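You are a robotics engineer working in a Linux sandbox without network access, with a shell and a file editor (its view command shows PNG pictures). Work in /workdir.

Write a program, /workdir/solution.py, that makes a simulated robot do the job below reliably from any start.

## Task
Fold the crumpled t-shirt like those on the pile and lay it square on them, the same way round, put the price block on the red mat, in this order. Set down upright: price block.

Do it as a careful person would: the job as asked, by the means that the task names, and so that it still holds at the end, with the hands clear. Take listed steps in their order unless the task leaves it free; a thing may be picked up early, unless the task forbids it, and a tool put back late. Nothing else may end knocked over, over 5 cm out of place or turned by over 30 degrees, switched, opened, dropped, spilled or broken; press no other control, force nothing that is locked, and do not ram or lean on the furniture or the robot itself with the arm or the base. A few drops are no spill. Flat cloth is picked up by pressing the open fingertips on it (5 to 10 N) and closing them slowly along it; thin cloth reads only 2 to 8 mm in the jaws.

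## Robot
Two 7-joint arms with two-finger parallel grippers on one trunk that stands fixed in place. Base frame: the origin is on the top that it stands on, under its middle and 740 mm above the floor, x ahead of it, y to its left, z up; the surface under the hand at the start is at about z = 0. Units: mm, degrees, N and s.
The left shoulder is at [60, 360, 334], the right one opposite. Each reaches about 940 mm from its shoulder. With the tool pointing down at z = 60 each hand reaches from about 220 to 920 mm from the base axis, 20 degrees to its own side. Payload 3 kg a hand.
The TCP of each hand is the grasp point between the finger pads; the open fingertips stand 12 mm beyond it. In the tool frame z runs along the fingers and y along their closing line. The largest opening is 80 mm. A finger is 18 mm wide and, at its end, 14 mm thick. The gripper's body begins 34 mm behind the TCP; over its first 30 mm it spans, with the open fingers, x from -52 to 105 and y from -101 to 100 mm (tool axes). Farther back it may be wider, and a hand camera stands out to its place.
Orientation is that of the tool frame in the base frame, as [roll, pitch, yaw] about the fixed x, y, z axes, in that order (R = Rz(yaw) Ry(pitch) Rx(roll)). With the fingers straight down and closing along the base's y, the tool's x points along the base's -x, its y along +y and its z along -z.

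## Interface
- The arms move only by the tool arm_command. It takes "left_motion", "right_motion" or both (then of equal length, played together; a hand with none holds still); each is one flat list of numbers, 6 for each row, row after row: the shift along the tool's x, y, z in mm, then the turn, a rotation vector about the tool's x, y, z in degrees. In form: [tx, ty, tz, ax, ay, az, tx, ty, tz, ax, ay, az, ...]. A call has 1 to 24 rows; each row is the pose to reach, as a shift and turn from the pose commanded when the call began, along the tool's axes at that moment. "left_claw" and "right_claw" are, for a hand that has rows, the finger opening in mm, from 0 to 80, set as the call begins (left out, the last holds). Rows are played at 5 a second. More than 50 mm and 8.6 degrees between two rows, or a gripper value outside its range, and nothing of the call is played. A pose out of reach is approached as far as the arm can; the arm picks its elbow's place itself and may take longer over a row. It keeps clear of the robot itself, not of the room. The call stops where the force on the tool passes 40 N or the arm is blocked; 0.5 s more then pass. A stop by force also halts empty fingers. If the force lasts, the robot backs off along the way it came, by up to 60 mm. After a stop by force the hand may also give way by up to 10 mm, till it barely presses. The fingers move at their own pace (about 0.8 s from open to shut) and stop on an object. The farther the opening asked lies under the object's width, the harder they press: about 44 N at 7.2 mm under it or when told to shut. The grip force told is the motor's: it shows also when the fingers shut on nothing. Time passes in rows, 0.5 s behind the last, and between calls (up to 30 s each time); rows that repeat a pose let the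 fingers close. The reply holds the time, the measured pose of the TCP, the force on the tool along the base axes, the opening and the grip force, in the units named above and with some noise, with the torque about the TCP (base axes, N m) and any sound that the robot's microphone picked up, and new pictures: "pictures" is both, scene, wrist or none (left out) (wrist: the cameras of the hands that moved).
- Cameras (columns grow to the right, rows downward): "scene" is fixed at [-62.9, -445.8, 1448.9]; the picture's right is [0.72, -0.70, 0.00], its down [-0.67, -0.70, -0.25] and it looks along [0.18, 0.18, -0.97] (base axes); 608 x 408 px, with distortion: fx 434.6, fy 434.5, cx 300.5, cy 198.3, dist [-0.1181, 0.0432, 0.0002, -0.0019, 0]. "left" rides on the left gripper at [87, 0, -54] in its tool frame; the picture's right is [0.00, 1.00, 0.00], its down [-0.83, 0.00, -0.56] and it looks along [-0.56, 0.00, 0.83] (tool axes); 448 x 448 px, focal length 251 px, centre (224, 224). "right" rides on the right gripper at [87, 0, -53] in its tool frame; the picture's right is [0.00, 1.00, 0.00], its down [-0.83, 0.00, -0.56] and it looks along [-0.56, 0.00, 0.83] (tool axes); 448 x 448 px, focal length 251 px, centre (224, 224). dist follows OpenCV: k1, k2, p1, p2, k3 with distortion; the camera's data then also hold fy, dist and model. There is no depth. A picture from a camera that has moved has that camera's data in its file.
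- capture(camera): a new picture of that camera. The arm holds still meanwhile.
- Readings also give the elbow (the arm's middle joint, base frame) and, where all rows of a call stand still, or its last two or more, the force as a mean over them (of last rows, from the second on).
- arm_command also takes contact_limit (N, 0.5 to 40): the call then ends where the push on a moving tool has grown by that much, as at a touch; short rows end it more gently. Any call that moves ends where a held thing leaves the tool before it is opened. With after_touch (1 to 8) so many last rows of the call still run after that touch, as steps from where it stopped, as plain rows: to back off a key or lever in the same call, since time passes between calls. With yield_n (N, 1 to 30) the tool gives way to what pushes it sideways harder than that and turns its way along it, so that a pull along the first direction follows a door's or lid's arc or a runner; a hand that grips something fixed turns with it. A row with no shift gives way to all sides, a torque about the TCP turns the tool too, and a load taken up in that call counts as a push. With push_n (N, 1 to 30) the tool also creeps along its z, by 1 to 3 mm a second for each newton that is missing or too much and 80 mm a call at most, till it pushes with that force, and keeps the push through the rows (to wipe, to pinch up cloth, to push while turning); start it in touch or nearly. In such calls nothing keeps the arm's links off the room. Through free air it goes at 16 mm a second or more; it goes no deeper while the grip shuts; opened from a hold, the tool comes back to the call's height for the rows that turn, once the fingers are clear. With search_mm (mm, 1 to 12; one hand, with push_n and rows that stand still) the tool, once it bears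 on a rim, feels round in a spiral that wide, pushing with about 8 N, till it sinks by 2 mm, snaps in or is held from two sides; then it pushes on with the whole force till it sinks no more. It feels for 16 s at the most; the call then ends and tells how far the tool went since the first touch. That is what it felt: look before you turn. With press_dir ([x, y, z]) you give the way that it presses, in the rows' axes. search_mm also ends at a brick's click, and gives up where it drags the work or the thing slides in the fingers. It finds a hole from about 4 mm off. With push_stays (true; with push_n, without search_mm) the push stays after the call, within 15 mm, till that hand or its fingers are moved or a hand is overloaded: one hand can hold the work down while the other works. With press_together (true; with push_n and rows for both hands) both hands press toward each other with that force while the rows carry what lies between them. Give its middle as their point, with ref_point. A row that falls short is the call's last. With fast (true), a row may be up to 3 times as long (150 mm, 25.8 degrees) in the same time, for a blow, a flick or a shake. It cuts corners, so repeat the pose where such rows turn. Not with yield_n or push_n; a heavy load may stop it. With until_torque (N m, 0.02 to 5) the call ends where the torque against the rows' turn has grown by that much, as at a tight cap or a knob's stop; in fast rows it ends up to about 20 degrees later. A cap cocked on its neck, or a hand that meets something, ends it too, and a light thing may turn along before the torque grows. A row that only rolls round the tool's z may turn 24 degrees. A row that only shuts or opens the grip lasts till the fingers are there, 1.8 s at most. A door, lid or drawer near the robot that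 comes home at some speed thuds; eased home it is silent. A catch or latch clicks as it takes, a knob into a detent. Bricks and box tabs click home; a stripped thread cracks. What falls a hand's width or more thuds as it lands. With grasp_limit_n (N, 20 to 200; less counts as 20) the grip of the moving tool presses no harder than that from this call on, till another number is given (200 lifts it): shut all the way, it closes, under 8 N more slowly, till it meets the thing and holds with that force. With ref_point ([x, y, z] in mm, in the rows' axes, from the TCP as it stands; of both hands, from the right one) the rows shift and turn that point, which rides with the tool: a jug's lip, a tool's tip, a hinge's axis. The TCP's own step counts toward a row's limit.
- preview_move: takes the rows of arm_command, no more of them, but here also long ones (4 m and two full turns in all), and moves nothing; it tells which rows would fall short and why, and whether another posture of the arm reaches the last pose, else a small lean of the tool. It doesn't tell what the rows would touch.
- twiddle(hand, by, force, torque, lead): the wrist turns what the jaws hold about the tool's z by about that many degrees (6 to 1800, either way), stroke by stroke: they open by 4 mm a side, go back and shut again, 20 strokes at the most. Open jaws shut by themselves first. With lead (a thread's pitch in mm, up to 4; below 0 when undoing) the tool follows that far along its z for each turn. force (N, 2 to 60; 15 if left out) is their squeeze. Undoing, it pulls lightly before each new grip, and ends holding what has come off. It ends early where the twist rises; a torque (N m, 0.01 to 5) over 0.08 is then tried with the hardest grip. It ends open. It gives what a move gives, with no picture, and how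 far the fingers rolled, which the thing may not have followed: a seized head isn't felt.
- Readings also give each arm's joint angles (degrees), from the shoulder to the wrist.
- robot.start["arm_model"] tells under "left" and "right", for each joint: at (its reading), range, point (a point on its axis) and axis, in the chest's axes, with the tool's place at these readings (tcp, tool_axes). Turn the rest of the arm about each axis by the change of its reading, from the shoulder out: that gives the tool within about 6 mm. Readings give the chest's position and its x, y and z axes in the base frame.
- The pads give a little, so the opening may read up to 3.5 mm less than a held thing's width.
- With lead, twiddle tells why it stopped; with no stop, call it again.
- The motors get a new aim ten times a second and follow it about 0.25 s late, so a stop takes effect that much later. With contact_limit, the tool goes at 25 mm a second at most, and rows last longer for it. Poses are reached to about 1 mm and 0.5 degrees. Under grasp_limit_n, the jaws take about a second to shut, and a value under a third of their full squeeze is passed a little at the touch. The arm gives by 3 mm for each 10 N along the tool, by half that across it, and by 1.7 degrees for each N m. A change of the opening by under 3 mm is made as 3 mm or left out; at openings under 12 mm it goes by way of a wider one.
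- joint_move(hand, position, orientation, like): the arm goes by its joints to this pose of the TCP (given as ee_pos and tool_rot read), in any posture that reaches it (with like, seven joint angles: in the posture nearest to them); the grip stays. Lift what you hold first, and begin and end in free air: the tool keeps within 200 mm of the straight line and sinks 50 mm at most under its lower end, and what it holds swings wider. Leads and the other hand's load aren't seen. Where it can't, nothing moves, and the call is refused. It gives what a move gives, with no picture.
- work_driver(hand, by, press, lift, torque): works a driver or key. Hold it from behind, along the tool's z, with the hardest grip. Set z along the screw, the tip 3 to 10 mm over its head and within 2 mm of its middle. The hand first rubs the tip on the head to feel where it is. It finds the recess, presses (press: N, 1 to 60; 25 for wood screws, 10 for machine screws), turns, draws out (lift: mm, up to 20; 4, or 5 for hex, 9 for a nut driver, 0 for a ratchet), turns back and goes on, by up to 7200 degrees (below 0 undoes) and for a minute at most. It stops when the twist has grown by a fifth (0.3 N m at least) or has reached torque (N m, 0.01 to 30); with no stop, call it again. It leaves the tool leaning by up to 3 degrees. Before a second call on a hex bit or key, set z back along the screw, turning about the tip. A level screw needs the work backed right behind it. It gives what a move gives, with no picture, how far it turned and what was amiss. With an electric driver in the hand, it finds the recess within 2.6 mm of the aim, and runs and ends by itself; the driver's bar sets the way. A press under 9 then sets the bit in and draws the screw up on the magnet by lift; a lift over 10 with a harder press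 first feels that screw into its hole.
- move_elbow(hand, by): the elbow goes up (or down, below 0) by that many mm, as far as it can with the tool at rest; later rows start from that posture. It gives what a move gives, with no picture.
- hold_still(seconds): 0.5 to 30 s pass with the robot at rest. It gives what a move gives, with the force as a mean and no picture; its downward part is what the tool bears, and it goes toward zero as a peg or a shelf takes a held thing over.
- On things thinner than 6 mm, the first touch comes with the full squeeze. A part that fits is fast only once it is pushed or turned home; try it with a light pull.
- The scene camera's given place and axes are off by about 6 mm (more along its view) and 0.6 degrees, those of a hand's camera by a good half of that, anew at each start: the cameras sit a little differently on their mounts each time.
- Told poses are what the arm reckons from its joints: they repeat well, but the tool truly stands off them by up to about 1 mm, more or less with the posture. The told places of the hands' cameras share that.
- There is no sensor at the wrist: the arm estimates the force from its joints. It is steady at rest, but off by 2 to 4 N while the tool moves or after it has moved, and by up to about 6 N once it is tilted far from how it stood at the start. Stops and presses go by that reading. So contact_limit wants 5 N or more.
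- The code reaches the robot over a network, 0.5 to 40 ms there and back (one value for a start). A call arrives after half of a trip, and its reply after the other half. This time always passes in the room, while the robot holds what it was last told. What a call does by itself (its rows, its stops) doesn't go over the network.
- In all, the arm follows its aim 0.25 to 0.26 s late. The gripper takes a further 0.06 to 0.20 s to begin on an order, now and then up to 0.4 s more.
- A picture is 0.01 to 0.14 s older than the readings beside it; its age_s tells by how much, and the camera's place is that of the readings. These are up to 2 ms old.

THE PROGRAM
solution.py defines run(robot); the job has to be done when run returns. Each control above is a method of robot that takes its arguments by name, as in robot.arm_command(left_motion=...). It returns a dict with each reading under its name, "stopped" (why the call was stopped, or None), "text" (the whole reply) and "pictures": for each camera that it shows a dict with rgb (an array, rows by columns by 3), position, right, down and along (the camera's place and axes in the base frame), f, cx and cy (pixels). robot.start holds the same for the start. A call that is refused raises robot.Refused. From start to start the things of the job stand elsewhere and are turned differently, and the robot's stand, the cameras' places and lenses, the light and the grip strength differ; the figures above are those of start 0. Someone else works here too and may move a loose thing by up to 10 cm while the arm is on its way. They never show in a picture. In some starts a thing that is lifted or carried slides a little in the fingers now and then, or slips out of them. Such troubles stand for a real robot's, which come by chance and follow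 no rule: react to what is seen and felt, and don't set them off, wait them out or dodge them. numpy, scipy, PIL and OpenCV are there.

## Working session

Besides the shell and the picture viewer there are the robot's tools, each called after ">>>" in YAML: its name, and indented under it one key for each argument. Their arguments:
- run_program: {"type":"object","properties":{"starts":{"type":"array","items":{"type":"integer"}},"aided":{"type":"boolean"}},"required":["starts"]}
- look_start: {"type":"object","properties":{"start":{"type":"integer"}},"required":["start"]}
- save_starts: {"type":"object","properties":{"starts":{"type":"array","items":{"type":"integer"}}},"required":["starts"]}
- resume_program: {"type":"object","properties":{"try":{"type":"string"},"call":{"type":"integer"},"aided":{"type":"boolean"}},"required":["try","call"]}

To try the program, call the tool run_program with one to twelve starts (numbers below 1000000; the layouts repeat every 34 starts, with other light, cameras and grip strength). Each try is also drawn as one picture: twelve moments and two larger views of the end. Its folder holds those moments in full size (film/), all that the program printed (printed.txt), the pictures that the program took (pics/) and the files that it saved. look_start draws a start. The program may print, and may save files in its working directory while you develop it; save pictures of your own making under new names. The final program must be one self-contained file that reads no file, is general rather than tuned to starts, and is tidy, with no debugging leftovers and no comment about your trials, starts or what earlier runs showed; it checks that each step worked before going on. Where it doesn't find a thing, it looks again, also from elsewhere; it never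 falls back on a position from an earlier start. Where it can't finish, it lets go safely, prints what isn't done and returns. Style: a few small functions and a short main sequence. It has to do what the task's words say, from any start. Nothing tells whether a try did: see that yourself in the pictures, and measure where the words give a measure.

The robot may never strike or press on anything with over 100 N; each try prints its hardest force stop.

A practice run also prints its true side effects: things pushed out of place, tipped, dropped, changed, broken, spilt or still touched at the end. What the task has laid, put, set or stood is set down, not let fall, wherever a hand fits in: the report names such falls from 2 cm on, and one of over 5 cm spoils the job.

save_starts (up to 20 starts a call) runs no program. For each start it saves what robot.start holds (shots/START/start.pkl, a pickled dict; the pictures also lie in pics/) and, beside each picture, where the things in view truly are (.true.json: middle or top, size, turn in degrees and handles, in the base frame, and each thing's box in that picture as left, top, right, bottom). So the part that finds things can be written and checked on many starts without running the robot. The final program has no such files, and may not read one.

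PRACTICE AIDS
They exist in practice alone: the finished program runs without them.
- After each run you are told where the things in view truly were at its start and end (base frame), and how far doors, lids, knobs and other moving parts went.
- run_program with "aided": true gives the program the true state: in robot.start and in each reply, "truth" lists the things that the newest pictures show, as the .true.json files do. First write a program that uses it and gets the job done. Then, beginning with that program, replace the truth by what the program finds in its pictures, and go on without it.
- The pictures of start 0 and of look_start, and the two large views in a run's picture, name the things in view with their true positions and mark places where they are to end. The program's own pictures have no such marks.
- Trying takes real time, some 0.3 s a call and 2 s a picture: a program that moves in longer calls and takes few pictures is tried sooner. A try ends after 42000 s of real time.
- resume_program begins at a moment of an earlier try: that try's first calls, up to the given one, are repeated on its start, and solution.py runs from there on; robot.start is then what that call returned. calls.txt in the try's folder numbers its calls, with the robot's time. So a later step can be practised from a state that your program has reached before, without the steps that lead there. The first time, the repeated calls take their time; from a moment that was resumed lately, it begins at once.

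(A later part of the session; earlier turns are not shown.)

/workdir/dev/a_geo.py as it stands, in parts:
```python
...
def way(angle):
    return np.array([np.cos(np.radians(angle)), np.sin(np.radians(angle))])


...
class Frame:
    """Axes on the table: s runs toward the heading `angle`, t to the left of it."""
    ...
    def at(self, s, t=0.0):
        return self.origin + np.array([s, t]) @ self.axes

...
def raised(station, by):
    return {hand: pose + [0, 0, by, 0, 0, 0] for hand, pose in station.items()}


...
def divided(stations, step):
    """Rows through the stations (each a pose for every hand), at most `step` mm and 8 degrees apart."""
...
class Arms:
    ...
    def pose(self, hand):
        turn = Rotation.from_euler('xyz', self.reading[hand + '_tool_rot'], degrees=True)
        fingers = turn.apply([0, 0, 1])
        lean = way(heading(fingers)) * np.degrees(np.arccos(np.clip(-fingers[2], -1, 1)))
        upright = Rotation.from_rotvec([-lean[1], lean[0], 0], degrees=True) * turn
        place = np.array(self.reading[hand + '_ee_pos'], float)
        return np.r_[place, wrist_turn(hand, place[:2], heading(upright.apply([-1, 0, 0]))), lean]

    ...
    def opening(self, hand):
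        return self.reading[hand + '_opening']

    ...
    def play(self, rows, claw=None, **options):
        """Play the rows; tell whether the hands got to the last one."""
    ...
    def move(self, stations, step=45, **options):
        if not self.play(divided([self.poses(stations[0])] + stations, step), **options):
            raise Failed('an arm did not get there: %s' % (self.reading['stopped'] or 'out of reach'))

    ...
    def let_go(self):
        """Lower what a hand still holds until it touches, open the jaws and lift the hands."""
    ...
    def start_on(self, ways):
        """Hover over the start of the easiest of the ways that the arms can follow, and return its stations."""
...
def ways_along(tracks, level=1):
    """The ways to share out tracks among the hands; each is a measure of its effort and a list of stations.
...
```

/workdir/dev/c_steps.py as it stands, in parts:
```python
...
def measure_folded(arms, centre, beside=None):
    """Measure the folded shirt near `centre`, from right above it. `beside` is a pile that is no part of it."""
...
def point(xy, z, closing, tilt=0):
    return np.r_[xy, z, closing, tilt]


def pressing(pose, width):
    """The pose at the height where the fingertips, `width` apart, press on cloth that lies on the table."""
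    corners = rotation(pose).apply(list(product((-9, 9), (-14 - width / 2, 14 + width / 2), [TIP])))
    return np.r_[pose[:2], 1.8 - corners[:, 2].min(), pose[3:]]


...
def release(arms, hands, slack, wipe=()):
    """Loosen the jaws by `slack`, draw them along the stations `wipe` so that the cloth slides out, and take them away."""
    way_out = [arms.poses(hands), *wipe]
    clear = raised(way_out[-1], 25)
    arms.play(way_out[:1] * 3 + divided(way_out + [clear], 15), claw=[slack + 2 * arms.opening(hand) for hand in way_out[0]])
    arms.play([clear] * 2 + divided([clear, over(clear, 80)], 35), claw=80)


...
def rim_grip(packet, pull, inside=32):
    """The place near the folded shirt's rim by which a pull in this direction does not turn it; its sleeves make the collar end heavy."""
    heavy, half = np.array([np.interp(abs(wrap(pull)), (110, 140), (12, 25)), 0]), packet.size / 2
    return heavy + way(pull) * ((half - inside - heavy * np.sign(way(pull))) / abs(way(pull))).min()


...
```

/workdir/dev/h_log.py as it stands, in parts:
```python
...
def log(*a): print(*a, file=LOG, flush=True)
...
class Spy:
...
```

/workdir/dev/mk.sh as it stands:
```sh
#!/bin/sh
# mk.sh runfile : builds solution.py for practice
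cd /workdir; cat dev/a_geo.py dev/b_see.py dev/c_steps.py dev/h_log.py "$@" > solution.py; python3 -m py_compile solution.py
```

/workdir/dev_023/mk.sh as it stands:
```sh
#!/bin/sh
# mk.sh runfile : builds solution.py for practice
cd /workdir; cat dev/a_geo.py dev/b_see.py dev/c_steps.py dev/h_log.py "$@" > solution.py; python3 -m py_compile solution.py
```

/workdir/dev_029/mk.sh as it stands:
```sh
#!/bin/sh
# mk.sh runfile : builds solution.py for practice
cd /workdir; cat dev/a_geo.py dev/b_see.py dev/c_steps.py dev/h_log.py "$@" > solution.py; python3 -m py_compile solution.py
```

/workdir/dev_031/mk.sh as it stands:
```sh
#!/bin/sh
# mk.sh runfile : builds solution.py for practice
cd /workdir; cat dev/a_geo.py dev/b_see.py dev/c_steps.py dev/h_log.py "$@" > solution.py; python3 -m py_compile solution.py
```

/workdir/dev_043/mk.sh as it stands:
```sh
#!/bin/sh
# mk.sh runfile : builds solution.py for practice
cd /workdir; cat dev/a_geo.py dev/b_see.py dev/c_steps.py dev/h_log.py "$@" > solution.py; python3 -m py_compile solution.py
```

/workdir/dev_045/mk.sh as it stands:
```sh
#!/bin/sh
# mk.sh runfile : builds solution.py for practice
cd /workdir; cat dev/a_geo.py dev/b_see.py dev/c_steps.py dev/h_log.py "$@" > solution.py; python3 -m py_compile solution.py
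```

```bash
cd /workdir && sed -n 1,300p dev/c_steps.py
```

```text
# ---------------------------------------------------------------- looking round

def nearer(place):
    return 'left' if place[1] > 0 else 'right'


def look(arms, centre, apart=150, z=400):
    """A picture from each hand of the table round `centre`."""
    arms.travel(leaned({h: np.r_[centre + [0, apart * SIDE[h]], z, -90 * SIDE[h], 0, 8 * SIDE[h]] for h in HANDS}))
    return arms.shots()


def overhead(arms, centre, z=290, sides=(-40, 40)):
    """Pictures from side by side, straight above `centre`, by the nearer hand."""
    hand = nearer(centre)
    out = heading(way(heading(centre - SHOULDER[hand])) + way(heading(centre - POLE)))
    pictures = []
    for side in sides:
        xy = Frame(centre, out).at(34, side)
        arms.travel(leaned({hand: np.r_[xy, z, wrist_turn(hand, xy, out), -16 * way(out)]}))
        pictures += arms.shots([hand])
    return pictures


def survey(arms, attempt=0):
    """A coarse plan of all the table. Each further attempt sees it from other places."""
    ahead = (0, 70, -70)[attempt % 3]
    arms.travel({hand: rest(hand) + [ahead, 0, 0, 0, 0, 0] for hand in HANDS})
    return Plan(arms.shots() + look(arms, np.array([330 + ahead, 0]), 230, 450), (300, 0), (400, 920), cell=4, z=20)


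class Folded(Frame):
    """A folded shirt: a frame at its middle that faces its collar, its length, width and the height of its top."""

    def __init__(self, plan, mask, top):
        frame, *size = box(plan.xy[mask])
        marks = plan.xy[mask & plan.printed()]
        if len(marks) * plan.cell ** 2 < 500:
            raise Failed('no print shows on the folded shirt')
        quarter = round(wrap(heading(frame.origin - marks.mean(axis=0)) - frame.angle) / 90)
        super().__init__(frame.origin, wrap(frame.angle + 90 * quarter))
        self.length, self.width = self.size = np.roll(size, quarter)
        self.top = top

    def gap(self, points):
        """How far the points are from the shirt; below zero within it."""
        beyond = abs(self.of(points)) - self.size / 2
        return norm(np.maximum(beyond, 0), axis=-1) + np.minimum(beyond.max(axis=-1), 0)


def measure_folded(arms, centre, beside=None):
    """Measure the folded shirt near `centre`, from right above it. `beside` is a pile that is no part of it."""
    def found(plan):
        return plan.nearest(plan.cloth() & (beside.gap(plan.xy) > 10 if beside else True), centre, 15000)

    for _ in range(3):
        pictures = overhead(arms, centre, 330)
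        plan = Plan(pictures, centre, 230, z=40)
        top = np.median(plan.heights(110)[found(plan)])
        plan = Plan(pictures, centre, 230, z=top - 8)
        shirt = Folded(plan, found(plan), top)
        if norm(shirt.origin - centre) < 45:
            break
        centre = shirt.origin
    log('folded', show(shirt))
    return shirt


class Site:
    """The pile, the middle of the heap, the table's front edge, the floor to open the shirt out on and the bench to fold it at."""

    def __init__(self, arms):
        for attempt in range(3):
            plan = survey(arms, attempt)
            blobs = plan.blobs(plan.cloth(), 15000)
            if len(blobs) > 1:
                break
        else:
            raise Failed('the pile and the shirt are not both in sight')
        blobs.sort(key=lambda blob: -(blob & plan.printed()).sum() * (blob.sum() / np.prod(box(plan.xy[blob])[1:])) ** 4)
        self.front = front_edge(plan.pictures[2:])
        self.heap = plan.xy[max(blobs[1:], key=np.sum)].mean(axis=0)
        self.pile = measure_folded(arms, plan.xy[blobs[0]].mean(axis=0))
        self.blocks = [plan.xy[blob].mean(axis=0) for blob in self.sighted(plan, WOOD, BLOCK)[:1]]
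        self.floor, self.bench = choose_places(self.pile, self.front)
        log('site', self.front, self.heap.round(), show(self.bench), np.round(self.blocks).tolist(), {h: m.round(1).tolist() for h, m in arms.mounts.items()})

    def clash(self, frames, size, clear_of_pile=False):
        """How far cloth of this size, at these frames, would run into something or off the table."""
        rims = np.array([frame.origin + RIM * size @ frame.axes for frame in frames])
        gaps = [norm(rims - centre, axis=2) - radius for centre, radius in FEET + [(place, 40) for place in self.blocks]]
        gaps += [self.pile.gap(rims) - 10] * clear_of_pile
        over_edge = max(rims[..., 0].max() - min(self.front + 20, AHEAD - 15), self.front - TABLE[0] - rims[..., 0].min(),
                        abs(rims[..., 1]).max() - TABLE[1])
        return max(0, 12 - np.min(gaps)) + max(0, over_edge)

    def sighted(self, plan, colour, size):
        """The patches on the table that may be a thing of this colour and size, those nearest to the pile first."""
        gap, area = self.pile.gap(plan.xy), size[0] * size[1]
        blobs = plan.blobs(plan.colour(*colour) & (gap > 12) & (plan.xy[..., 0] < self.front + 10), area / 4)
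        return sorted((blob for blob in blobs if blob.sum() * plan.cell ** 2 < 4 * area), key=lambda blob: gap[blob].mean())


def outline(arms, site):
    """The points of the table that the shirt covers."""
    middle = site.bench.at(200)
    plan = Plan(look(arms, middle), middle, 380)
    return plan.xy[plan.nearest(plan.cloth() & (site.pile.gap(plan.xy) > 25), middle, 15000)]


# ---------------------------------------------------------------- handling cloth

def point(xy, z, closing, tilt=0):
    return np.r_[xy, z, closing, tilt]


def pressing(pose, width):
    """The pose at the height where the fingertips, `width` apart, press on cloth that lies on the table."""
    corners = rotation(pose).apply(list(product((-9, 9), (-14 - width / 2, 14 + width / 2), [TIP])))
    return np.r_[pose[:2], 1.8 - corners[:, 2].min(), pose[3:]]


def pinch(arms, station, width, shift=(0, 0)):
    """Press the open fingertips on the cloth and close them; the hands move by `shift` meanwhile."""
    low = {hand: pressing(pose, width) for hand, pose in station.items()}
    arms.move([raised(low, by) for by in (50, 20, 5, 4, 3, 2, 1, 0)], 30, claw=width)
    for eased_by in (0, 3, 6):
        shut = {hand: pose + np.r_[shift, eased_by, 0, 0, 0] for hand, pose in low.items()}
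        if arms.play(divided([arms.poses(low), shut], 12) + [shut] * 2, claw=0):
            break
    check_hold(arms, low)


def check_hold(arms, hands):
    if not all(map(arms.holds, hands)):
        raise Failed('it is not in the jaws')


def release(arms, hands, slack, wipe=()):
    """Loosen the jaws by `slack`, draw them along the stations `wipe` so that the cloth slides out, and take them away."""
    way_out = [arms.poses(hands), *wipe]
    clear = raised(way_out[-1], 25)
    arms.play(way_out[:1] * 3 + divided(way_out + [clear], 15), claw=[slack + 2 * arms.opening(hand) for hand in way_out[0]])
    arms.play([clear] * 2 + divided([clear, over(clear, 80)], 35), claw=80)


def lead(arms, tracks, width, step, slack, wipe=0):
    """Pinch the cloth at the tracks' first points, take it along them and let go before their last `wipe` points."""
    stations = arms.start_on(ways_along(tracks))
    held = len(stations) - wipe
    pinch(arms, stations[0], width, way(tracks[0][0][3]) * width / 2)
    arms.move(stations[1:held], step)
    check_hold(arms, stations[0])
    release(arms, stations[0], slack, stations[held:])


def press_along(arms, ways):
    """Press the open fingertips on the cloth and slide it along the table."""
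    stations = arms.start_on(ways)
    arms.move([raised(stations[0], 20), stations[0]], 30, claw=80)
    arms.play(stations[:1] * 8, push_n=10)
    low = arms.poses(stations[0])
    arms.move([{h: np.r_[pose[:2], low[h][2], pose[3:]] for h, pose in station.items()} for station in stations[1:]], 25, push_n=10)
    arms.move([raised(arms.poses(low), 30), over(arms.poses(low), 80)], 30)


def turn_over(start, end, inward, heights, apex):
    """A track that takes an edge from `start` over to `end`."""
    return [point(start + (end - start) * (1 - np.cos(np.pi * k)) / 2, np.interp(k, (0, 1), heights) + apex * np.sin(np.pi * k), inward)
            for k in np.linspace(0, 1, 7)[1:]]


def until(done, step, arms, site, points, *more):
    """Do a step on the shirt, look at it, and do the step again while its outline is not as it should be."""
    for _ in range(4):
        try:
            step(arms, site, points, *more)
        except Failed as failure:
            log('FAILED', step.__name__, failure)
            arms.let_go()
        points = outline(arms, site)
        if done(site, points, *more):
            return points
        log('NOT DONE', step.__name__)
    raise Failed('the step "%s" does not come out right' % step.__name__.replace('_', ' '))


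# ---------------------------------------------------------------- spreading the shirt

def choose_places(pile, front):
    """The floor to open the shirt out on, and the bench to fold it at: a frame that stands at the hem's middle and faces the collar."""
    side = np.sign(pile.origin[1])
    if abs(pile.origin[1]) < 350:
        return Frame((345, pile.origin[1] - 350 * side), 180), Frame((552, pile.origin[1] - 225 * side), 180 + 18 * side)
    if 450 < front < 610:
        return Frame((345, 0), 0), Frame((np.clip(front - 402, 58, 90), 0), 0)
    return Frame((min(345, front - 125), 0), 180), Frame((np.clip(front - 85, 500, 595), 0), 180)


def heap_lobes(arms, place):
    """The heap's middle and the tips of what sticks out of it, the large and flat ones first."""
    for _ in range(3):
        plan = Plan(overhead(arms, place), place, 230, z=10)
        heap = plan.nearest(plan.cloth(), place, 12000)
        place, last = plan.xy[heap].mean(axis=0), place
        if norm(place - last) < 45:
            break
    heights = plan.heights()
    lobes = sorted(plan.lobes(heap), key=lambda lobe: -lobe[0].sum() / (max(np.median(heights[lobe[0]]), 15) + 10))
    log('lobes', place.round(), [(tip.round().tolist(), int(part.sum() * 4), float(np.median(heights[part]))) for part, tip in lobes])
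    if len(lobes) < 2:
        raise Failed('no cuffs show on the heap')
    return place, lobes


def bring_heap(arms, site):
    """Slide the heap to the floor, its collar to the back of that frame. Returns where the left and right cuff then are."""
    heap, lobes = heap_lobes(arms, site.heap)
    collar, *cuffs = [tip for _, tip in sorted(lobes[:3], key=lambda lobe: -lobe[0].sum())]
    if len(cuffs) < 2:
        raise Failed('the cuffs do not both show')
    now = Frame(np.mean(cuffs, axis=0), heading(cuffs[0] - cuffs[1]) - 90)
    now = Frame(now.origin, now.angle + 180 * (now.of(collar)[0] > 0))
    goal = Frame(site.floor.origin, now.angle + wrap(site.floor.angle - now.angle))
    track = [point(heap, 30, now.angle), point(heap, 36, now.angle), point(goal.at(*now.of(heap)), 36, goal.angle)]
    stations = arms.start_on(ways_along([track]))
    arms.move(stations[:1], 30, claw=80)
    arms.jaws(stations[0], 0)
    check_hold(arms, stations[0])
    arms.move(stations[1:])
    release(arms, stations[0], 80)
    site.heap = goal.at(*now.of(heap))
    return [goal.at(0, side * norm(cuffs[0] - cuffs[1]) / 2) for side in (1, -1)]


def open_out(arms, site, points, cuffs):
    """Hang the shirt by its cuffs, pull it wide and lay it down hem first."""
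    floor = site.floor
    if np.ptp(floor.of(points)[:, 1]) < 330:
        tips = [tip for _, tip in heap_lobes(arms, points.mean(axis=0))[1]]
        left, right = (min(tips, key=lambda tip: norm(tip - cuff)) for cuff in cuffs)
    else:
        left, right = (points[np.argsort(-side * floor.of(points)[:, 1])[:60]].mean(axis=0) for side in (1, -1))
    if norm(left - right) < 140:
        raise Failed('the cuffs do not both show')
    angle = floor.angle + wrap(heading(left - right) - 90 - floor.angle)
    hang = [(-80, 420, 200), (-125, 330, 235), (-110, 305, 235), (-70, 265, 235), (-5, 187, 235), (60, 110, 225), (65, 60, 190)]
    tracks = [[point(cuff + 4 * side * way(angle + 90), z, angle) for z in (20, 150)]
              + [point(floor.at(s, side * t), z, floor.angle) for s, z, t in hang] for cuff, side in ((left, 1), (right, -1))]
    stations = arms.start_on(ways_along(tracks))

    def wider(station, by):
        return {hand: pose + [0, by * SIDE[hand], 0, 0, 0, 0] for hand, pose in station.items()}

    pinch(arms, stations[0], 60)
    arms.move(stations[1:4])
    arms.play([wider(stations[3], by) for by in range(3, 19, 3)], contact_limit=5)
    check_hold(arms, HANDS)
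    gained = arms.pose('left')[1] - stations[3]['left'][1]
    arms.move([wider(station, gained - 6) for station in stations[3:]])
    release(arms, HANDS, 54)


def hem_of(site, points, depth):
    """A frame in the middle of the hem of the shirt on the bench, even where that hangs over the table's edge; the width and squareness."""
    hem, width, fill = hem_frame(points, site.bench.angle, depth)
    hidden = max(LENGTH - hem.of(points)[:, 0].max(), 0) * (hem.origin[0] > site.front - 10)
    return Frame(hem.at(-hidden), hem.angle), width, fill


def hem_shows(site, points, *_):
    hem, width, fill = hem_frame(points, site.bench.angle, 80)
    log('hem', show(hem), round(width), round(fill, 3))
    return width > 1.5 * site.pile.width and fill > 0.85


def lay_flat(arms, site, points):
    """Hang the shirt by its hem and lay it down collar first, its hem at the bench's origin."""
    bench, (hem, width, _) = site.bench, hem_frame(points, site.bench.angle, 80)
    lay = [(460, 430), (435, 402), (330, 330), (210, 210), (150, 150), (90, 90), (45, 48), (25, 27)]
    tracks = []
    for t in (width / 2 - 18, 18 - width / 2):
        grip = edge(hem.of(points), 1, t, -1) + 27
        tracks.append([point(hem.at(s, t), z, hem.angle) for s, z in ((grip - 20, 20), (grip, 120), (grip, 250), (grip, 460))]
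                      + [point(np.minimum(bench.at(s, t), (AHEAD - 100, np.inf)), z, bench.angle) for s, z in lay])
    stations = arms.start_on(ways_along(tracks))
    pinch(arms, stations[0], 40, 20 * way(hem.angle))
    arms.move(stations[1:5])
    arms.move(stations[4:])
    check_hold(arms, HANDS)
    release(arms, HANDS, 30)


def lies_flat(site, points):
    hem, width, fill = hem_frame(points, site.bench.angle, 170)
    log('flat', show(hem), round(width), round(fill, 3), hem.of(points)[:, 0].max().round())
    laid_out = hem.of(points)[:, 0].max() > (310 if points[:, 0].max() > site.front else 0.93 * LENGTH)
    return width > 1.6 * site.pile.width and fill > 0.95 and laid_out
```

```bash
cd /workdir && sed -n 300,600p dev/c_steps.py; cat dev/main.py dev/h_log.py dev/r1.py
```

```text
    return width > 1.6 * site.pile.width and fill > 0.95 and laid_out


def spread_shirt(arms, site):
    """Get from the heap to the shirt lying flat, face down, on the bench. Returns its outline."""
    cuffs = retried(arms, bring_heap, site)
    points = until(hem_shows, open_out, arms, site, np.array([site.heap]), cuffs)
    return until(lies_flat, lay_flat, arms, site, points)


# ---------------------------------------------------------------- folding

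def flap_grips(site, points, hem, side, line):
    """Where the hem and the sleeve on one side still reach out beyond the line t = `line`, as (s, t) of the edge."""
    st = hem.of(points[points[:, 0] < site.front])
    sleeve = max(range(260, max(int(st[:, 0].max()) - 30, 262), 6), key=lambda s: side * edge(st, 0, s, side, 14) - 0.6 * abs(s - 325))
    bottom = max(42, 104 - hem.origin[0], hem.at(0, line + 75 * side)[0] + 30 - site.front)
    return [(s, edge(st, 0, s, side)) for s in (bottom, sleeve) if side * (edge(st, 0, s, side) - line) > 32]


def fold_side(arms, site, points, hem, side, line):
    """Fold one side of the shirt in, about the line t = `line` of the hem's frame."""
    inward, tracks = hem.angle - 90 * side, []
    for s, t in flap_grips(site, points, hem, side, line):
        grip = t - 24 * side
        start, end = hem.at(s, grip), hem.at(s, 2 * line - grip + 12 * side)
        log('  grip', s, round(grip), round(line))
        tracks.append([point(hem.at(s, grip + 18 * side), 21, inward)]
                      + turn_over(start, end, inward, (18, 28), 0.75 * abs(grip - line)))
    lead(arms, tracks, 36, 30, slack=24)


def side_is_in(*args):
    return not flap_grips(*args)


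def folding_place(site, strip):
    """The nearest place for the strip where all of it is on the table and there is room for the hands at both its ends."""
    def cost(place):
        grips = place.origin + [[-175, 75], [-175, -75], [155, 75], [155, -75]] @ place.axes
        stretch = max(min(norm(pair[::order] - list(SHOULDER.values()), axis=1).max() for order in (1, -1)) for pair in (grips[:2], grips[2:]))
        return (cramp(grips, 215) + 3 * site.clash([place], STRIP, True) + max(stretch - 800, 0) + 0.3 * abs(place.angle - strip.angle)
                + 0.1 * norm(place.origin - strip.origin) + 0.02 * norm(place.at(200) - site.pile.origin))

    places = [Frame(strip.origin + shift, strip.angle + turn)
              for shift in product(range(-90, 61, 15), range(-100, 101, 25)) for turn in range(-90, 91, 6)]
    best = min(places, key=cost)
    log('place', show(strip), round(cost(strip)), show(best), round(cost(best)))
    return best if cost(best) < cost(strip) - 30 else strip


def line_up(arms, site, points):
    """Slide the strip, by both hands, to where it can be folded in half."""
    hem = hem_of(site, points, 220)[0]
    strip = Frame(hem.at(STRIP[0] / 2), hem.angle)
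    place = folding_place(site, strip)
    if place is not strip:
        frames = route(strip, place, (strip.origin + place.origin) / 2 + [30, 0])
        spots = np.percentile([s for s in range(-150, 130, 5) if 190 < strip.at(s)[0] < site.front - 30], [0, 100])
        press_along(arms, [way for closing in (0, 90) for way in ways_along(
            [[point(f.at(s), 20, f.angle + closing) for f in frames] for s in spots], len(frames))])
    site.bench = Frame(place.at(-STRIP[0] / 2), place.angle)


def fold_half(arms, site, points):
    """Fold the collar end over, so that the shoulders come to lie on the hem."""
    hem, width, fill = hem_frame(points, site.bench.angle, 300)
    st, inward, tracks = hem.of(points), hem.angle + 180, []
    left, right = (edge(st, 0, st[:, 0].max() - 56, side) for side in (1, -1))
    for half in max((left - right) / 2 - 15, 72) * np.array([1, -1]):
        t = (left + right) / 2 + half
        top = edge(st, 1, t, 1)
        flap = max(38, hem.at(top, t)[0] + 26 - site.front)
        start, end = hem.at(top - flap, t), hem.at(flap + 6, 1.04 * half)
        log('strip', show(hem), round(width), round(fill, 3), st[:, 0].max().round(), round(top), round(flap), round(t))
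        tracks.append([point(start - 25 * way(inward), 21, inward, 3), point(start, 24, inward)]
                      + turn_over(start, end, inward, (24, 34), 135) + [point(end + (flap - 6) * way(inward), 42, inward, 22)])
    lead(arms, tracks, 50, 35, slack=12, wipe=1)


def is_halved(site, points):
    return box(points)[1] < 1.3 * site.pile.length


def fold_shirt(arms, site, points):
    """Fold both sides of the flat shirt in, the one toward the pile first, and then fold it in half. Returns its middle."""
    hem, width, _ = hem_of(site, points, 170)
    side, half = np.sign(hem.of(site.pile.origin)[1]), site.pile.width / 2 - 7
    points = until(side_is_in, fold_side, arms, site, points, hem, side, side * half)
    hem, width, _ = hem_of(site, points, 170)
    points = until(side_is_in, fold_side, arms, site, points, hem, -side, side * (width / 2 - 7 - 2 * half))
    bench = site.bench
    line_up(arms, site, points)
    if norm(bench.origin - site.bench.origin) > 40:
        points = outline(arms, site)
    return until(is_halved, fold_half, arms, site, points).mean(axis=0)


# ---------------------------------------------------------------- stacking

def sliding(site, packet, stage):
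    """How much the folded shirt runs into on its clearest way along the table to `stage`, and its frames on that way."""
    options = []
    for aside in product((0, -130, 130), repeat=2):
        frames = route(packet, stage, (packet.origin + stage.origin) / 2 + aside)
        options.append((site.clash(frames[1:], packet.size, True) + 0.01 * norm(aside), frames))
    return min(options, key=lambda option: option[0])


def staging(site, packet, far_side=False):
    """Where to lay the folded shirt, turned like the pile, for one straight pull onto it; and how ill that goes.

    The pull is best by a corner of the fold, and fair by a side. The open collar end must not lead.
    """
    pile, size, options = site.pile, packet.size, []
    for pull in np.arange(-177.5, 180, 5):
        stage = Frame(pile.at(*-way(pull) * ((size / abs(way(pull))).min() + 105)), pile.angle)
        faults = site.clash(route(stage, pile)[:-1], size) + (0 if far_side else sliding(site, packet, stage)[0])
        cost = 3 * faults + np.interp(abs(pull), (0, 70, 90, 150, 180), (300, 45, 25, 0, 20))
        options.append((cost + cramp([pile.at(*rim_grip(packet, pull))], 190), stage, (pull, round(faults))))
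    best = min(options, key=lambda option: option[0])
    log('stage', far_side, show(best[1]), round(best[0]), best[2])
    return best[:2]


def crossing(site, packet):
    """How to tow the folded shirt over the pile to its far side: the frames at both ends, the bend between them and the leading side."""
    pile, size, options = site.pile, packet.size, []
    for *ahead, before, beyond, pull in product(range(270, 380, 15), range(220, 420, 20), (-60, 0, 60, 120), (350, 420), (270, 320), (150, -150)):
        start, bend, end = np.c_[ahead, pile.origin[1] + np.sign(pile.origin[1]) * np.array([-before, -90, beyond])]
        start, end = Frame(start, heading(bend - start) - pull), Frame(end, heading(end - bend) - pull)
        turns = abs(wrap(start.angle - packet.angle)) + 2 * abs(wrap(end.angle - pile.angle)) + abs(wrap(end.angle - start.angle))
        faults = site.clash(route(start, end, bend, 14), size) + site.clash([start, end], size, True)
        options.append((3 * faults + 0.2 * turns, start, end, bend, pull))
    best = min(options, key=lambda option: option[0])
    log('cross', round(best[0]), show(best[1]), show(best[2]), *best[3:])
    return best[1:]


def slide(arms, site, packet, stage):
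    """Press the open fingertips on the leading part of the folded shirt and slide it along the table."""
    frames = sliding(site, packet, stage)[1]
    ahead = np.clip(packet.of(stage.origin) / 4, -45, 45)
    ways = [ways_along([[point(f.at(*ahead * share), packet.top - 1, f.angle + closing) for f in frames]], len(frames))
            for closing, share in ((0, (0.5, 1.2)), (90, (1, 0.5)))]
    press_along(arms, ways[0] + ways[1])


def slide_to(arms, site, packet, stage):
    """Slide the folded shirt until it lies at `stage`, and return it as it then lies."""
    for _ in range(3):
        if abs(wrap(packet.angle - stage.angle)) < 7 and norm(packet.origin - stage.origin) < 25:
            break
        slide(arms, site, packet, stage)
        packet = measure_folded(arms, stage.origin, site.pile)
    return packet


def rim_grip(packet, pull, inside=32):
    """The place near the folded shirt's rim by which a pull in this direction does not turn it; its sleeves make the collar end heavy."""
    heavy, half = np.array([np.interp(abs(wrap(pull)), (110, 140), (12, 25)), 0]), packet.size / 2
    return heavy + way(pull) * ((half - inside - heavy * np.sign(way(pull))) / abs(way(pull))).min()


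def tow(arms, pile, packet, goal, pull, bend=None):
    """Pinch the folded shirt's rim on the side `pull`, lift that and tow the shirt to `goal`, over the pile or onto it."""
    grip, out = rim_grip(packet, pull), way(pull)
    width = min(norm(rim_grip(packet, pull, 0) - grip) + 18, 80)

    def at(frame, z, beyond=0, tilt=0):
        return point(frame.at(*grip + beyond * out), z, frame.angle + pull + 180, tilt)

    log('draw', round(wrap(pull)), grip.round(), round(width))
    track, top = [at(packet, 22, width / 2, 8), at(packet, 40), at(packet, pile.top + 70, 25)], pile.top
    _, *frames, goal = route(packet, goal, bend, round(norm(goal.origin - packet.origin) / 85) + 1)
    for frame in frames:
        if pile.gap(frame.at(*grip)) > 30 and norm(frame.origin - goal.origin) < norm(pile.origin - goal.origin):
            top = 0
        track.append(at(frame, top + 78))
    track += [at(goal, top + 62, -18), at(goal, top + 52, 5), at(goal, top + 35, 19), at(goal, top + 37, 39)]
    lead(arms, [track], width, 30, slack=18, wipe=1)


def landing(site, pull):
    """Where to aim on the pile: a little off an arm's foot that is near, and against the drift of a pull by a corner."""
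    pile, size = site.pile, site.pile.size + 24
    shifts = [np.array(shift) for shift in product(range(-6, 7, 2), repeat=2)]
    shift = min(shifts, key=lambda shift: site.clash([Frame(pile.at(*shift), pile.angle)], size) + 0.5 * norm(shift))
    drift = np.interp(abs(pull), (110, 140), (0, 1)) * np.array([4, 5 * np.sign(pull)])
    log('landing', shift, drift.round())
    return Frame(pile.at(*shift + drift), pile.angle)


def stack(arms, site, place):
    """Line the folded shirt up beside the pile and tow it up onto it, from the far side if the near one has no room."""
    pile = site.pile = measure_folded(arms, site.pile.origin)
    packet = measure_folded(arms, place, pile)
    (cost, stage), (far_cost, far_stage) = (staging(site, packet, far_side) for far_side in (False, True))
    if cost > far_cost + 65 and abs(pile.origin[1]) > 350:
        stage = far_stage
        start, end, bend, pull = crossing(site, packet)
        tow(arms, pile, slide_to(arms, site, packet, start), end, pull, bend)
        packet = measure_folded(arms, end.origin, pile)
    packet = slide_to(arms, site, packet, stage)
    pull = wrap(heading(pile.origin - packet.origin) - pile.angle)
    tow(arms, pile, packet, landing(site, pull), pull)


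def check_stack(arms, site):
    pile, whole = site.pile, measure_folded(arms, site.pile.origin)
    if whole.top < pile.top + 10 or whole.length > pile.length + 35 or whole.width > pile.width + 35:
        raise Failed('the shirt does not lie square on the pile')


# ---------------------------------------------------------------- the block

def find(arms, site, colour, size, place=None):
    """A frame along the thing of this colour and size, seen from right above. It is first looked for at `place`."""
    for attempt in range(4):
        places = [place]
        if place is None or attempt:
            plan = survey(arms, attempt)
            places = [plan.xy[blob].mean(axis=0) for blob in site.sighted(plan, colour, size)[:2]]
        for place in places:
            for _ in range(3):
                plan = Plan(overhead(arms, place, 240, sides=[0]), place, 170, cell=1, z=size[2])
                found = [box(plan.xy[blob]) for blob in site.sighted(plan, colour, size)]
                log('  find', size, place.round(), [(show(f), round(a), round(b)) for f, a, b in found])
                if not found:
                    break
                frame, length, width = min(found, key=lambda one: norm(np.subtract(one[1:], size[:2])))
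                if norm(frame.origin - place) < 25 and abs(np.subtract((length, width), size[:2])).max() < 14:
                    return frame
                place = frame.origin
    raise Failed('the %s is not in sight' % ('block' if size == BLOCK else 'mat'))


def body_gap(poses, pile):
    """How far the gripper's body stays from the pile with the folded shirt on it."""
    corners = np.array([(x, y, -34) for x in (-45, 0, 45) for y in (-101, -50, 0, 50, 101)] + [(105, y, -34) for y in (-25, 25)])
    places = poses[:, None, :3] + corners @ rotation(poses).as_matrix().transpose(0, 2, 1)
    return np.hypot(np.maximum(pile.gap(places[..., :2]), 0), np.maximum(places[..., 2] - pile.top - 25, 0)).min()


def block_ways(site, block, mat):
    """Ways to take the block and set it on the mat, the easiest first. The hand leans alike all along, so it stays upright."""
    hand, options = nearer(mat.origin), []
    for quarter, lean, turn, shift in product(range(4), (0, 12, 22, 30, 38, 46), range(0, 360, 15), (-14, 0, 14)):
        take, put = (np.r_[xy, z, wrist_turn(hand, xy, yaw)] for xy, z, yaw in (
            (block.origin, 25, block.angle + 90 * quarter), (mat.at(shift), 25 + MAT[2], mat.angle + turn)))
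        carry = np.vstack([take, np.linspace(take, put, 7) + [0, 0, 16, 0], put])
        poses = np.c_[carry, -lean * way(carry[:, 3]).T]
        cost = (3 * strain({hand: poses}) + 5 * max(0, 22 - body_gap(poses, site.pile)) + 0.015 * lean ** 2
                + 25 * (quarter % 2) + 0.4 * abs(shift) + 0.08 * abs(put[3] - take[3]) + 40 * abs(way(turn + 90 * quarter)[1]))
        options.append((cost, poses, (quarter, lean, turn, shift)))
    options.sort(key=lambda option: option[0])
    log('block ways', [(round(o[0]), o[2]) for o in options[:3]])
    return [(cost, [{hand: pose} for pose in (backed(poses[0], 80), *poses, backed(poses[-1], 60))]) for cost, poses, _ in options[:12:3]]


def backed(pose, by):
    """The pose drawn back along the fingers."""
    return pose - np.r_[rotation(pose).apply([0, 0, by]), 0, 0, 0]


def move_block(arms, site):
    """Take the block, carry it just above the table, set it down on the mat and see that it stands there."""
    mat, block = find(arms, site, RED, MAT), find(arms, site, WOOD, BLOCK, *site.blocks)
    hover, take, *carry, put, away = arms.start_on(block_ways(site, block, mat))
    hand, = take
    arms.move([hover], claw=80)
    plan = Plan(arms.shots([hand]), block.origin, 70, cell=1, z=BLOCK[2] * 0.7)
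    seen = plan.xy[plan.nearest(plan.colour(*WOOD), block.origin, 900)].mean(axis=0)
    log('hover', block.of(seen).round())
    if norm(seen - block.origin) > 16:
        raise Failed('the block has been moved')
    arms.move([take], 20, contact_limit=15)
    arms.jaws([hand], 0, grasp_limit_n=30)
    if arms.opening(hand) < BLOCK[1] - 8:
        raise Failed('the block is not in the jaws')
    arms.move(carry, 25)
    arms.play(divided([carry[-1], put], 4) + [put], contact_limit=20)
    arms.jaws([hand], 80)
    arms.move([away, over(put, 130)], 30)
    offset = mat.of(find(arms, site, WOOD, BLOCK, mat.origin).origin)
    log('on mat', offset.round())
    if abs(offset[0]) > 26 or abs(offset[1]) > 18:
        raise Failed('the block does not stand on the mat')


def retried(arms, step, *args):
    """Do a step; where it fails, let go and begin it anew."""
    for last in (False, False, False, True):
        try:
            return step(arms, *args)
        except Failed as failure:
            log('FAILED', step.__name__, failure)
            if last:
                raise
            arms.let_go()


def run(robot):
    robot = Spy(robot)
    arms = Arms(robot)
    to_do = ['fold the shirt', 'lay it square on the pile', 'put the price block on the red mat']
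    try:
        arms.draw_in()
        site = Site(arms)
        place = fold_shirt(arms, site, spread_shirt(arms, site))
        del to_do[0]
        stack(arms, site, place)
        check_stack(arms, site)
        del to_do[0]
        retried(arms, move_block, site)
        print('Done.')
    except (Failed, robot.Refused) as failure:
        print('Stopped, because %s. Not done: %s.' % (failure, '; '.join(to_do)))
        arms.let_go()
    with suppress(Failed, robot.Refused):
        arms.travel({})


# ---------------------------------------------------------------- harness
import time, pickle, json
LOG = open('log.txt', 'w')
def log(*a): print(*a, file=LOG, flush=True)
MOUNTS = {h: [0, 0, 0] for h in HANDS}
class Spy:
    def __init__(s, robot):
        s.r = robot; s.start = robot.start; s.Refused = robot.Refused; s.t0 = time.time(); s.n = 0; s.truth = {}
        s.note(robot.start)
        if 'left_ee_pos' not in s.start: s.start = s.hold_still(seconds=0.5)
        if s.start['time_s'] > 1:
            s.start = dict(s.start, pictures={h: h for h in HANDS}); globals()['mount_error'] = lambda h: np.array(MOUNTS[h], float)
    def note(s, rep):
        for t in rep.get('truth') or []:
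            k = t['name'] + (str(int(t['centre'][2] > 20)) if 'folded' in t['name'] else '') if 'centre' in t else t['name']
            tag = {'folded yellow t-shirt1': 'truepile', 'price block': 'trueblock'}.get(k)
            if tag and (k not in s.truth or norm(np.subtract(t['centre'], s.truth[k]['centre'])) > 2): log(tag, (*t['centre'][:2], wrap(t['yaw'] + 90)))
            s.truth[k] = t
    def __getattr__(s, name):
        def call(**kw):
            try: rep = getattr(s.r, name)(**kw)
            except s.Refused as e: s.n += 1; log(s.n, name, 'REFUSED', kw.get('hand'), np.round(kw.get('position', 0)), np.round(kw.get('like', 0)), str(e)[:60]); raise
            s.n += 1; s.note(rep)
            if name == 'preview_move':
                if 'short' in rep['text']: log(s.n, 'preview', rep['text'][:200].replace('\n', ' | '))
            elif name == 'capture':
                t = [t for t in rep.get('truth') or [] if t['name'] == 'yellow t-shirt']
                log(s.n, 'shot', kw['camera'], [(np.array(k['own_corners']).astype(int).tolist(), k['neck'], k['lies_open'], k['top_z']) for k in t])
            else:
                rows = max([len(v) // 6 for k, v in kw.items() if 'motion' in k] + [0])
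                log(s.n, name[:3], rows, ','.join(k for k in kw if 'motion' not in k and 'claw' not in k) if name != 'joint_move' else kw['hand'][0], 't=%.1f' % rep['time_s'], 'real=%.0f' % (time.time() - s.t0), (rep.get('stopped') or '').replace('stopped in', 'STOP').replace('the force on the tool', 'force')[:75],
                    *['%s(%d %d %d) F%d o%s j%d,%d,%d,%d' % (h[0], *np.round(rep[h + '_ee_pos']), round(rep[h + '_contact_force'][2]), rep[h + '_opening'], *rep[h + '_joint angles'][1:5]) for h in HANDS])
                extra = [l for l in rep['text'].split('\n') if not l.startswith(('left_', 'right_', 'chest', 'time_s', 'stopped', 'left joints', 'right joints', 'stops so far'))]
                if extra and name != 'move_elbow': log('    ', str(extra)[:300])
            return rep
        return call
def true_sleeves(t):
    z = lambda p: complex(p[0], p[1])
    a, b = z(t['own_corners'][2]), z(t['own_corners'][3]); A, B = complex(137, -206), complex(145, -22)
    return [np.array([w.real, w.imag]) for w in (a + (w - A) * (b - a) / (B - A) for w in (complex(120, -8), complex(128, -212)))]
def show(f): return '%s %.1f' % (f.origin.round(), f.angle) + (' %.0fx%.0f top %.0f' % (f.length, f.width, f.top) if hasattr(f, 'top') else '')

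def why(stations):
    rows = divided([over(stations[0])] + stations + [over(stations[-1])], 30)
    best = None
    F = faults({h: np.array([r[h] for r in rows]) for h in rows[0]}); i = norm(F, axis=1).argmax()
    B = 'h- h+ cam h0 h1 h2 el f1 f2 f3 wr'.split()
    N = [h[0] + ':' + n for h in rows[0] for n in ['j%d' % k for k in range(1, 8)] + [a + '.' + b for a in 'table ahead behind pole Lfoot Rfoot'.split() for b in B]] + ['arms.' + b for b in B]
    return '' if norm(F[i]) < 25 else 'row %d/%d %s %s' % (i, len(rows), [(N[k], int(F[i, k])) for k in np.argsort(-F[i])[:3]], [np.round(p).astype(int).tolist() for p in rows[i].values()])
MOUNTS = {'left': [2.5, 2.7, 0.9], 'right': [0.8, -0.7, -1.3]}
def run(robot):
    robot = Spy(robot); arms = Arms(robot)
    pile = Frame((287, -502), 33.0); top = 34
    packet = measure_folded(arms, np.array([505., 0]))
    half = np.array([packet.length, packet.width]) / 2
    corner = (half - 32) * [-1, -1]
    pull = heading(corner); out = way(pull)
    width = (half / abs(out)).min() - norm(corner) + 18
    def at(frame, d, z, tilt=0): return point(frame.at(*(corner + d * out)), z, frame.angle + pull + 180, tilt)
    up = [at(packet, *p) for p in ((width / 2, 22, 8), (0, 40), (-25, 110), (-90, 200), (-160, 275), (-160, 325))]
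    down = [at(pile, d, top + z) for d, z in ((-250, 290), (-245, 250), (-195, 222), (-120, 170), (-50, 108), (-10, 62), (0, 50), (14, 35), (34, 37))]
    stations = arms.start_on(ways_along([up + down]))
    pinch(arms, stations[0], width, way(up[0][3]) * width / 2)
    arms.move(stations[1:6], 25)
    log('hang', stations[5]['right'].round() if 'right' in stations[5] else stations[5])
    c = up[-1][:2]
    try:
        arms.reach('left', leaned({'left': np.r_[c + [0, 330], 260, -90, 0, -40]})['left']); arms.shots(['left'])
        arms.reach('left', rest('left'))
    except Exception as e: log(e)
    arms.move(stations[6:9], 30)
    robot.capture(camera='scene')
    arms.move(stations[9:-1], 25)
    release(arms, stations[0], 18, stations[-1:])
    measure_folded(arms, pile.origin)
```

```bash
cd /workdir && cat tmp/k9.py; cat tmp/lay.py | head -30; cat tmp/lg.sh; cat tmp/land.py; ls runs | tail -12; nproc
```

```text
# the whole chain's planning on drawn outlines
exec(open('dev/a_geo.py').read()); exec(open('dev/b_see.py').read()); exec(open('dev/c_steps.py').read()); exec(open('tmp/lay.py').read().split("if __name__")[0])
import sys,time

def why(stations):
    rows = divided([over(stations[0])] + stations + [over(stations[-1])], 30)
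    best = None
    F = faults({h: np.array([r[h] for r in rows]) for h in rows[0]}); i = norm(F, axis=1).argmax()
    B = 'h- h+ cam h0 h1 h2 el f1 f2 f3 wr'.split()
    N = [h[0] + ':' + n for h in rows[0] for n in ['j%d' % k for k in range(1, 8)] + [a + '.' + b for a in 'table ahead behind pole Lfoot Rfoot'.split() for b in B]] + ['arms.' + b for b in B]
    return '' if norm(F[i]) < 25 else 'row %d/%d %s %s' % (i, len(rows), [(N[k], int(F[i, k])) for k in np.argsort(-F[i])[:3]], [np.round(p).astype(int).tolist() for p in rows[i].values()])
show=lambda f:'%s %.0f'%(f.origin.round().astype(int).tolist(),f.angle)
out=[]
def log(*a): out.append(' '.join(map(str,a if a[0]!='  ways' else ['e/w',*a[1][0][1:],a[2]])))
def lead(arms,tracks,*a,**k): ways_along(tracks)
def press_along(arms,ways): pass
class Stop(Exception): pass
class FA:
    def start_on(s,ways): raise Stop()
def pts(f,poly,front):
    m=np.zeros((300,300),np.uint8); cv2.fillPoly(m,[np.int32([(t/2+150,s/2+20) for s,t in poly])],1); i,j=np.nonzero(m)
    P=f.origin+np.c_[(i-20)*2,(j-150)*2]@f.axes; return P[P[:,0]<front+12]
def sidep(open_): return [(0,161),(265,161),(270,205),(365,190),(425,65),(437,50)] if open_ else [(0,92),(412,92),(425,65),(437,50)]
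poly=lambda l,r: sidep(l)+[(s,-t) for s,t in sidep(r)[::-1]]
def fold(o,a,l=222,w=186):
    P=Folded.__new__(Folded); Frame.__init__(P,o,a); P.length,P.width,P.top=l,w,33; P.size=np.array([l,w]); return P
def slide_to(arms,site,packet,stage): slide(arms,site,packet,stage); return fold(stage.origin,stage.angle)
steps=sys.argv[1]
for n in map(int,sys.argv[2:]):
    L=LAY[n]; site=Site.__new__(Site); p=L.get('pile') or {10:(255,130,170),23:(215,140,160),25:(190,140,-170),11:(300,-520,0),26:(300,-520,0)}[n]
    P=site.pile=fold(p[:2],p[2],225); site.blocks=[np.array(L['block'][:2])]; F=site.front=L['front']
    site.floor,site.bench=choose_places(P,F); b=site.bench; side=int(np.sign(b.of(P.origin)[1]))
    def go(name,f,*a):
        out.clear()
        if name[0] in steps or name=='line':
            try: f(FA(),*a)
            except Stop: pass
            if name[0] in steps: print(n,name,' | '.join(out).replace('np.float64','').replace('  ',' ')[:900])
    heap_lobes=lambda a,p:(0,[(0,site.floor.at(0,t)) for t in (108,-108)])
    go('open',open_out,site,np.array([site.floor.origin]),[site.floor.at(0,t) for t in (108,-108)])
    go('flat',lay_flat,site,pts(Frame(site.floor.at(-105),site.floor.angle),[(0,160),(150,160),(150,240),(230,240),(230,-240),(150,-240),(150,-160),(0,-160)],F))
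    go('side1',fold_side,site,pts(b,poly(1,1),F),b,side,side*86)
    go('side2',fold_side,site,pts(b,poly(side<0,side>0),F),b,-side,-side*86)
    go('line',line_up,site,pts(b,poly(0,0),F)); b=site.bench
    go('half',fold_half,site,pts(b,poly(0,0),F))
    state=[P,fold(b.at(100),b.angle+180)]
    def measure_folded(arms,c,beside=None):
        if state: return state.pop(0)
        return fold(c,last_goal[0].angle)
    last_goal=[]; _tow=globals().get('_tow',tow)
    def tow(arms,pile,packet,goal,*a): last_goal[:]=[goal]; _tow(arms,pile,packet,goal,*a)
    go('tow',stack,site,0)
import json,glob,pickle,numpy as np,re
LAY={}
for n in range(34):
    T={}
    for f in glob.glob(f'shots/{n}/pics/*.true.json'):
        for t in json.load(open(f))['things']:
            k=t['name']+(str(int(t['centre'][2])) if 'folded' in t['name'] else ''); T[k]=t
    L={}
    t=T.get('folded yellow t-shirt31') or T.get('folded yellow t-shirt32')
    if t: L['pile']=(*t['centre'][:2],(t['yaw']+90+180)%360-180)
    t=T.get('price block')
    if t: L['block']=(*t['centre'][:2],t['yaw'])
    t=T.get('red mat')
    if t: L['mat']=(*t['top'][:2],t['yaw'])
    t=T.get('yellow t-shirt')
    if t: L['heap']=tuple(t['centre'][:2])
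    for f in sorted(glob.glob(f'runs/0[23][0-9]_start{n}/log.txt')):
        s=open(f).read(); m=re.search(r'folded \[ *(-?\d+)\. +(-?\d+)\.\] (-?[\d.]+)',s); b=re.search(r'site (\d+).*\[\[(-?\d+)\.0, (-?\d+)',s)
        if m and b:
            L.setdefault('pile',tuple(map(float,m.groups()))); L.setdefault('block',(float(b.group(2)),float(b.group(3)),0)); L['front']=int(b.group(1))
    L['kind']='C' if n in (9,10,12,23,25) else 'B' if n in (2,5,7,17,20,21,24,27,28,31,32,33) else 'A'
    L.setdefault('front',{'A':680,'C':520,'B':{21:520,33:520,27:419,20:373}.get(n,470)}[L['kind']])
    LAY[n]=L
if __name__=='__main__':
    for n,L in sorted(LAY.items(),key=lambda x:x[1]['kind']): print(n,L['kind'],L['front'],*['%s %s'%(k,tuple(int(x) for x in L[k])) if k in L else '-' for k in ('pile','block','mat','heap')])
#!/bin/sh
# lg.sh run start... : the short log, up to the second failure
r=$1; shift
for s in "$@"; do echo "== $s"; grep -E -v '^[0-9]+ (shot|joi [0-9] [lr] t=[0-9.]+ real=[0-9]+  l|arm [0-9]+ [a-z_,]* ?t=[0-9.]+ real=[0-9]+  l)|force changed|^front|  find|^hover|^  ways|^lobes' /workdir/runs/${r}_start$s/log.txt | sed -E 's/  */ /g;s/ real=[0-9]*//;s/\{.left.*//;s/ hand would fall short://;s/ hand out of reach, approached as far as the arm can:/ SHORT/g;s/ \(1 is at the shoulder\)//g;s/the arm would meet/meets/g;s/another posture.*//;s/it found no way there; nothing moved/noway/' | awk -v n=${N:-1} '{print} /^NOT DONE/{k++; if(k>=n) exit}' | cut -c1-${W:-170}; done
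# land.py RUN.. : where the print says that the shirt landed, against the pile as measured
exec(open('tmp/t1.py').read().split("if __name__")[0])
import re
def printpose(pl,c):
    m=pl.blobs(pl.printed()&(norm(pl.xy-c,axis=2)<150),200)
    B=[box(pl.xy[b]) for b in m]; k=int(np.argmax([b[1] for b in B])); wave=pl.xy[m[k]]
    fish=c; w=wave.mean(0); u=np.linalg.eigh(np.cov(wave.T))[1][:,0]; u*=np.sign(u@(fish-w))
    return Frame(w,heading(u))
for d in [d for r in sys.argv[1:] for d in sorted(glob.glob(f'runs/{r}*'))]:
    L=open(d+'/log.txt').read().split('\n'); fs=sorted(f for f in glob.glob(d+'/pics/*.png') if '/000_' not in f); k=len(fs)-sum(bool(re.match(r'\d+ shot',l)) for l in L); F=[]; dr=None; M={'left':[0,0,0],'right':[0,0,0]}; ops=[]
    for i,l in enumerate(L):
        if l.startswith('site'): M=eval(l[l.index('{'):])
        if re.match(r'\d+ shot',l): k+=1
        m=re.match(r'folded \[ *(-?\d+)\. +(-?\d+)\.\] (-?[\d.]+) (\d+)x(\d+) top (\d+)',l)
        if m: F.append((k,list(map(float,m.groups()))))
        if l.startswith('draw'):
            dr=(len(F),l); ops=[x for x in L[i:i+16] if ' arm ' in x]
    if not dr or len(F)<=dr[0] or F[-1][1][5]<50: continue
    def plan(f,z):
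        P=[]
        for n in fs[f[0]-2:f[0]]:
            p=load(n); p['position']=p['position']+np.array(M['left' if 'left' in n[-9:] else 'right'])@np.array([p['right'],p['down'],p['along']]); P.append(p)
        return Plan(P,np.array(f[1][:2]),170,z=z)
    a,b=F[dr[0]-1],F[dr[0]]; pile=[f for f in F[:dr[0]] if f[1][5]>29 and norm(np.subtract(f[1][:2],b[1][:2]))<60][-1][1]; pile=Frame(pile[:2],pile[2]); pk=Frame(a[1][:2],a[1][2])
    pa,pb=printpose(plan(a,a[1][5]-6),pk.origin),printpose(plan(b,b[1][5]-6),pile.origin)
    to=lambda p: pile.of(pb.at(*pa.of(p)))
    g=np.array(list(map(float,re.findall(r'-?\d+',dr[1])))); pull=g[0]; e=to(pk.at(*g[1:3]))-g[1:3]
    pl=plan(b,b[1][5]-8); H=pl.heights(110); top=pl.blobs(pl.cloth()&(H>b[1][5]-17),8000)[0]; st=pile.of(pl.xy[top])
    o=[min(map(float,re.findall(r' o([\d.]+)',x))) for x in ops[:3]]; Fz=re.findall(r'F(-?\d+) o%s'%o[1],ops[1])
    print(d[5:].replace('_start',' '),'pull %4d'%pull,'centre',to(pk.origin).round(),'turn %3.0f'%wrap(pb.angle-pa.angle+pk.angle-pile.angle),'grip err along/left',Frame((0,0),pull).of(e).round(),'| top s',np.percentile(st[:,0],[1,99]).round(),'t',np.percentile(st[:,1],[1,99]).round(),'o',o[1:],Fz)
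045_start7
045_start9
046_start35
046_start36
046_start40
046_start41
046_start43
046_start44
046_start49
046_start51
046_start55
046_start61
2
```

```bash
cd /workdir && cat > dev/r10.py <<'EOF'
MOUNTS = {'left': [0.6, 0.5, 6.5], 'right': [2.3, -1.7, 7.0]}
def run(robot):
    robot = Spy(robot); arms = Arms(robot)
    packet = Frame((323, 316), -174.3); packet.size = np.array([222., 185.])
    for pull, tilt, sink, more in TESTS:
        grip, out = rim_grip(packet, pull), way(pull)
        width = min(norm(rim_grip(packet, pull, 0) - grip) + 18 + more, 80)
        inward = packet.angle + pull + 180
        track = [point(packet.at(*grip + width / 2 * out), 22, inward, tilt), point(packet.at(*grip), 40, inward)]
        try:
            station = arms.start_on(ways_along([track]))[0]
            low = {h: pressing(p, width) - [0, 0, sink, 0, 0, 0] for h, p in station.items()}
            arms.move([raised(low, by) for by in (50, 20, 8, 6, 4, 2, 1, 0, 0)], 30, claw=width)
            hand, = low
            f0, z0 = arms.reading[hand + '_contact_force'][2], arms.pose(hand)[2] - low[hand][2]
            shut = {h: pressing(p, 8 if sink else width) + np.r_[way(inward) * width / 2, -sink, 0, 0, 0] for h, p in station.items()}
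            ok = arms.play(divided([low, shut], 9) + [shut] * 2, claw=0)
            log('TEST', pull, tilt, sink, round(width), 'F', f0, round(z0, 1), '->', ok, arms.reading[hand + '_contact_force'][2], round(arms.pose(hand)[2] - shut[hand][2], 1), 'open', arms.opening(hand))
            release(arms, [hand], 30)
        except Failed as e:
            log('TEST failed', pull, e); arms.let_go()
    measure_folded(arms, packet.origin, None)
TESTS = [(-69, 10, 4, 0), (-111, 10, 4, 0), (69, 8, 0, 0), (111, 10, 4, 0), (90, 14, 3, 0), (-90, 14, 3, 0)]
EOF
sh dev/mk.sh dev/r10.py
```

```text
(no output)
```

>>> resume_program:
  try: "046_start55"
  call: 137
  aided: true

```text
start 55: the program ran to its end; ended at 359 s after 42 calls; force stops 2, the hardest at 52 N; side effects: none; picture: runs/047_start55/film.png
truly, at the start (base frame, mm): yellow t-shirt middle [286.0, -9.0, 28.0], its own corners (two of the hem, then the upper outer ends) [[351.0, -22.0, 2.0], [314.0, 63.0, 2.0], [282.0, 87.0, 1.0], [337.0, -87.0, 1.0]], the middle of its top edge [185.0, 2.0, 2.0], 20% lying open; price block middle [392.0, 667.0, 17.0], turned -30.0 degrees; red mat top [425.0, 525.0, 3.0], turned 90.0 degrees; folded yellow t-shirt middle [185.0, 596.0, 31.0], turned 96.0 degrees; folded yellow t-shirt middle [173.0, 588.0, 10.0], turned 93.0 degrees
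truly, at the end (base frame, mm): yellow t-shirt middle [341.0, 329.0, 14.0], its own corners (two of the hem, then the upper outer ends) [[250.0, 302.0, 11.0], [267.0, 346.0, 8.0], [312.0, 395.0, 29.0], [371.0, 276.0, 9.0]], the middle of its top edge [231.0, 319.0, 4.0], 24% lying open; price block middle [392.0, 667.0, 17.0], turned -30.0 degrees; red mat top [425.0, 525.0, 3.0], turned 90.0 degrees; folded yellow t-shirt middle [185.0, 596.0, 31.0], turned 96.0 degrees; folded yellow t-shirt middle [173.0, 588.0, 10.0], turned 93.0 degrees
```

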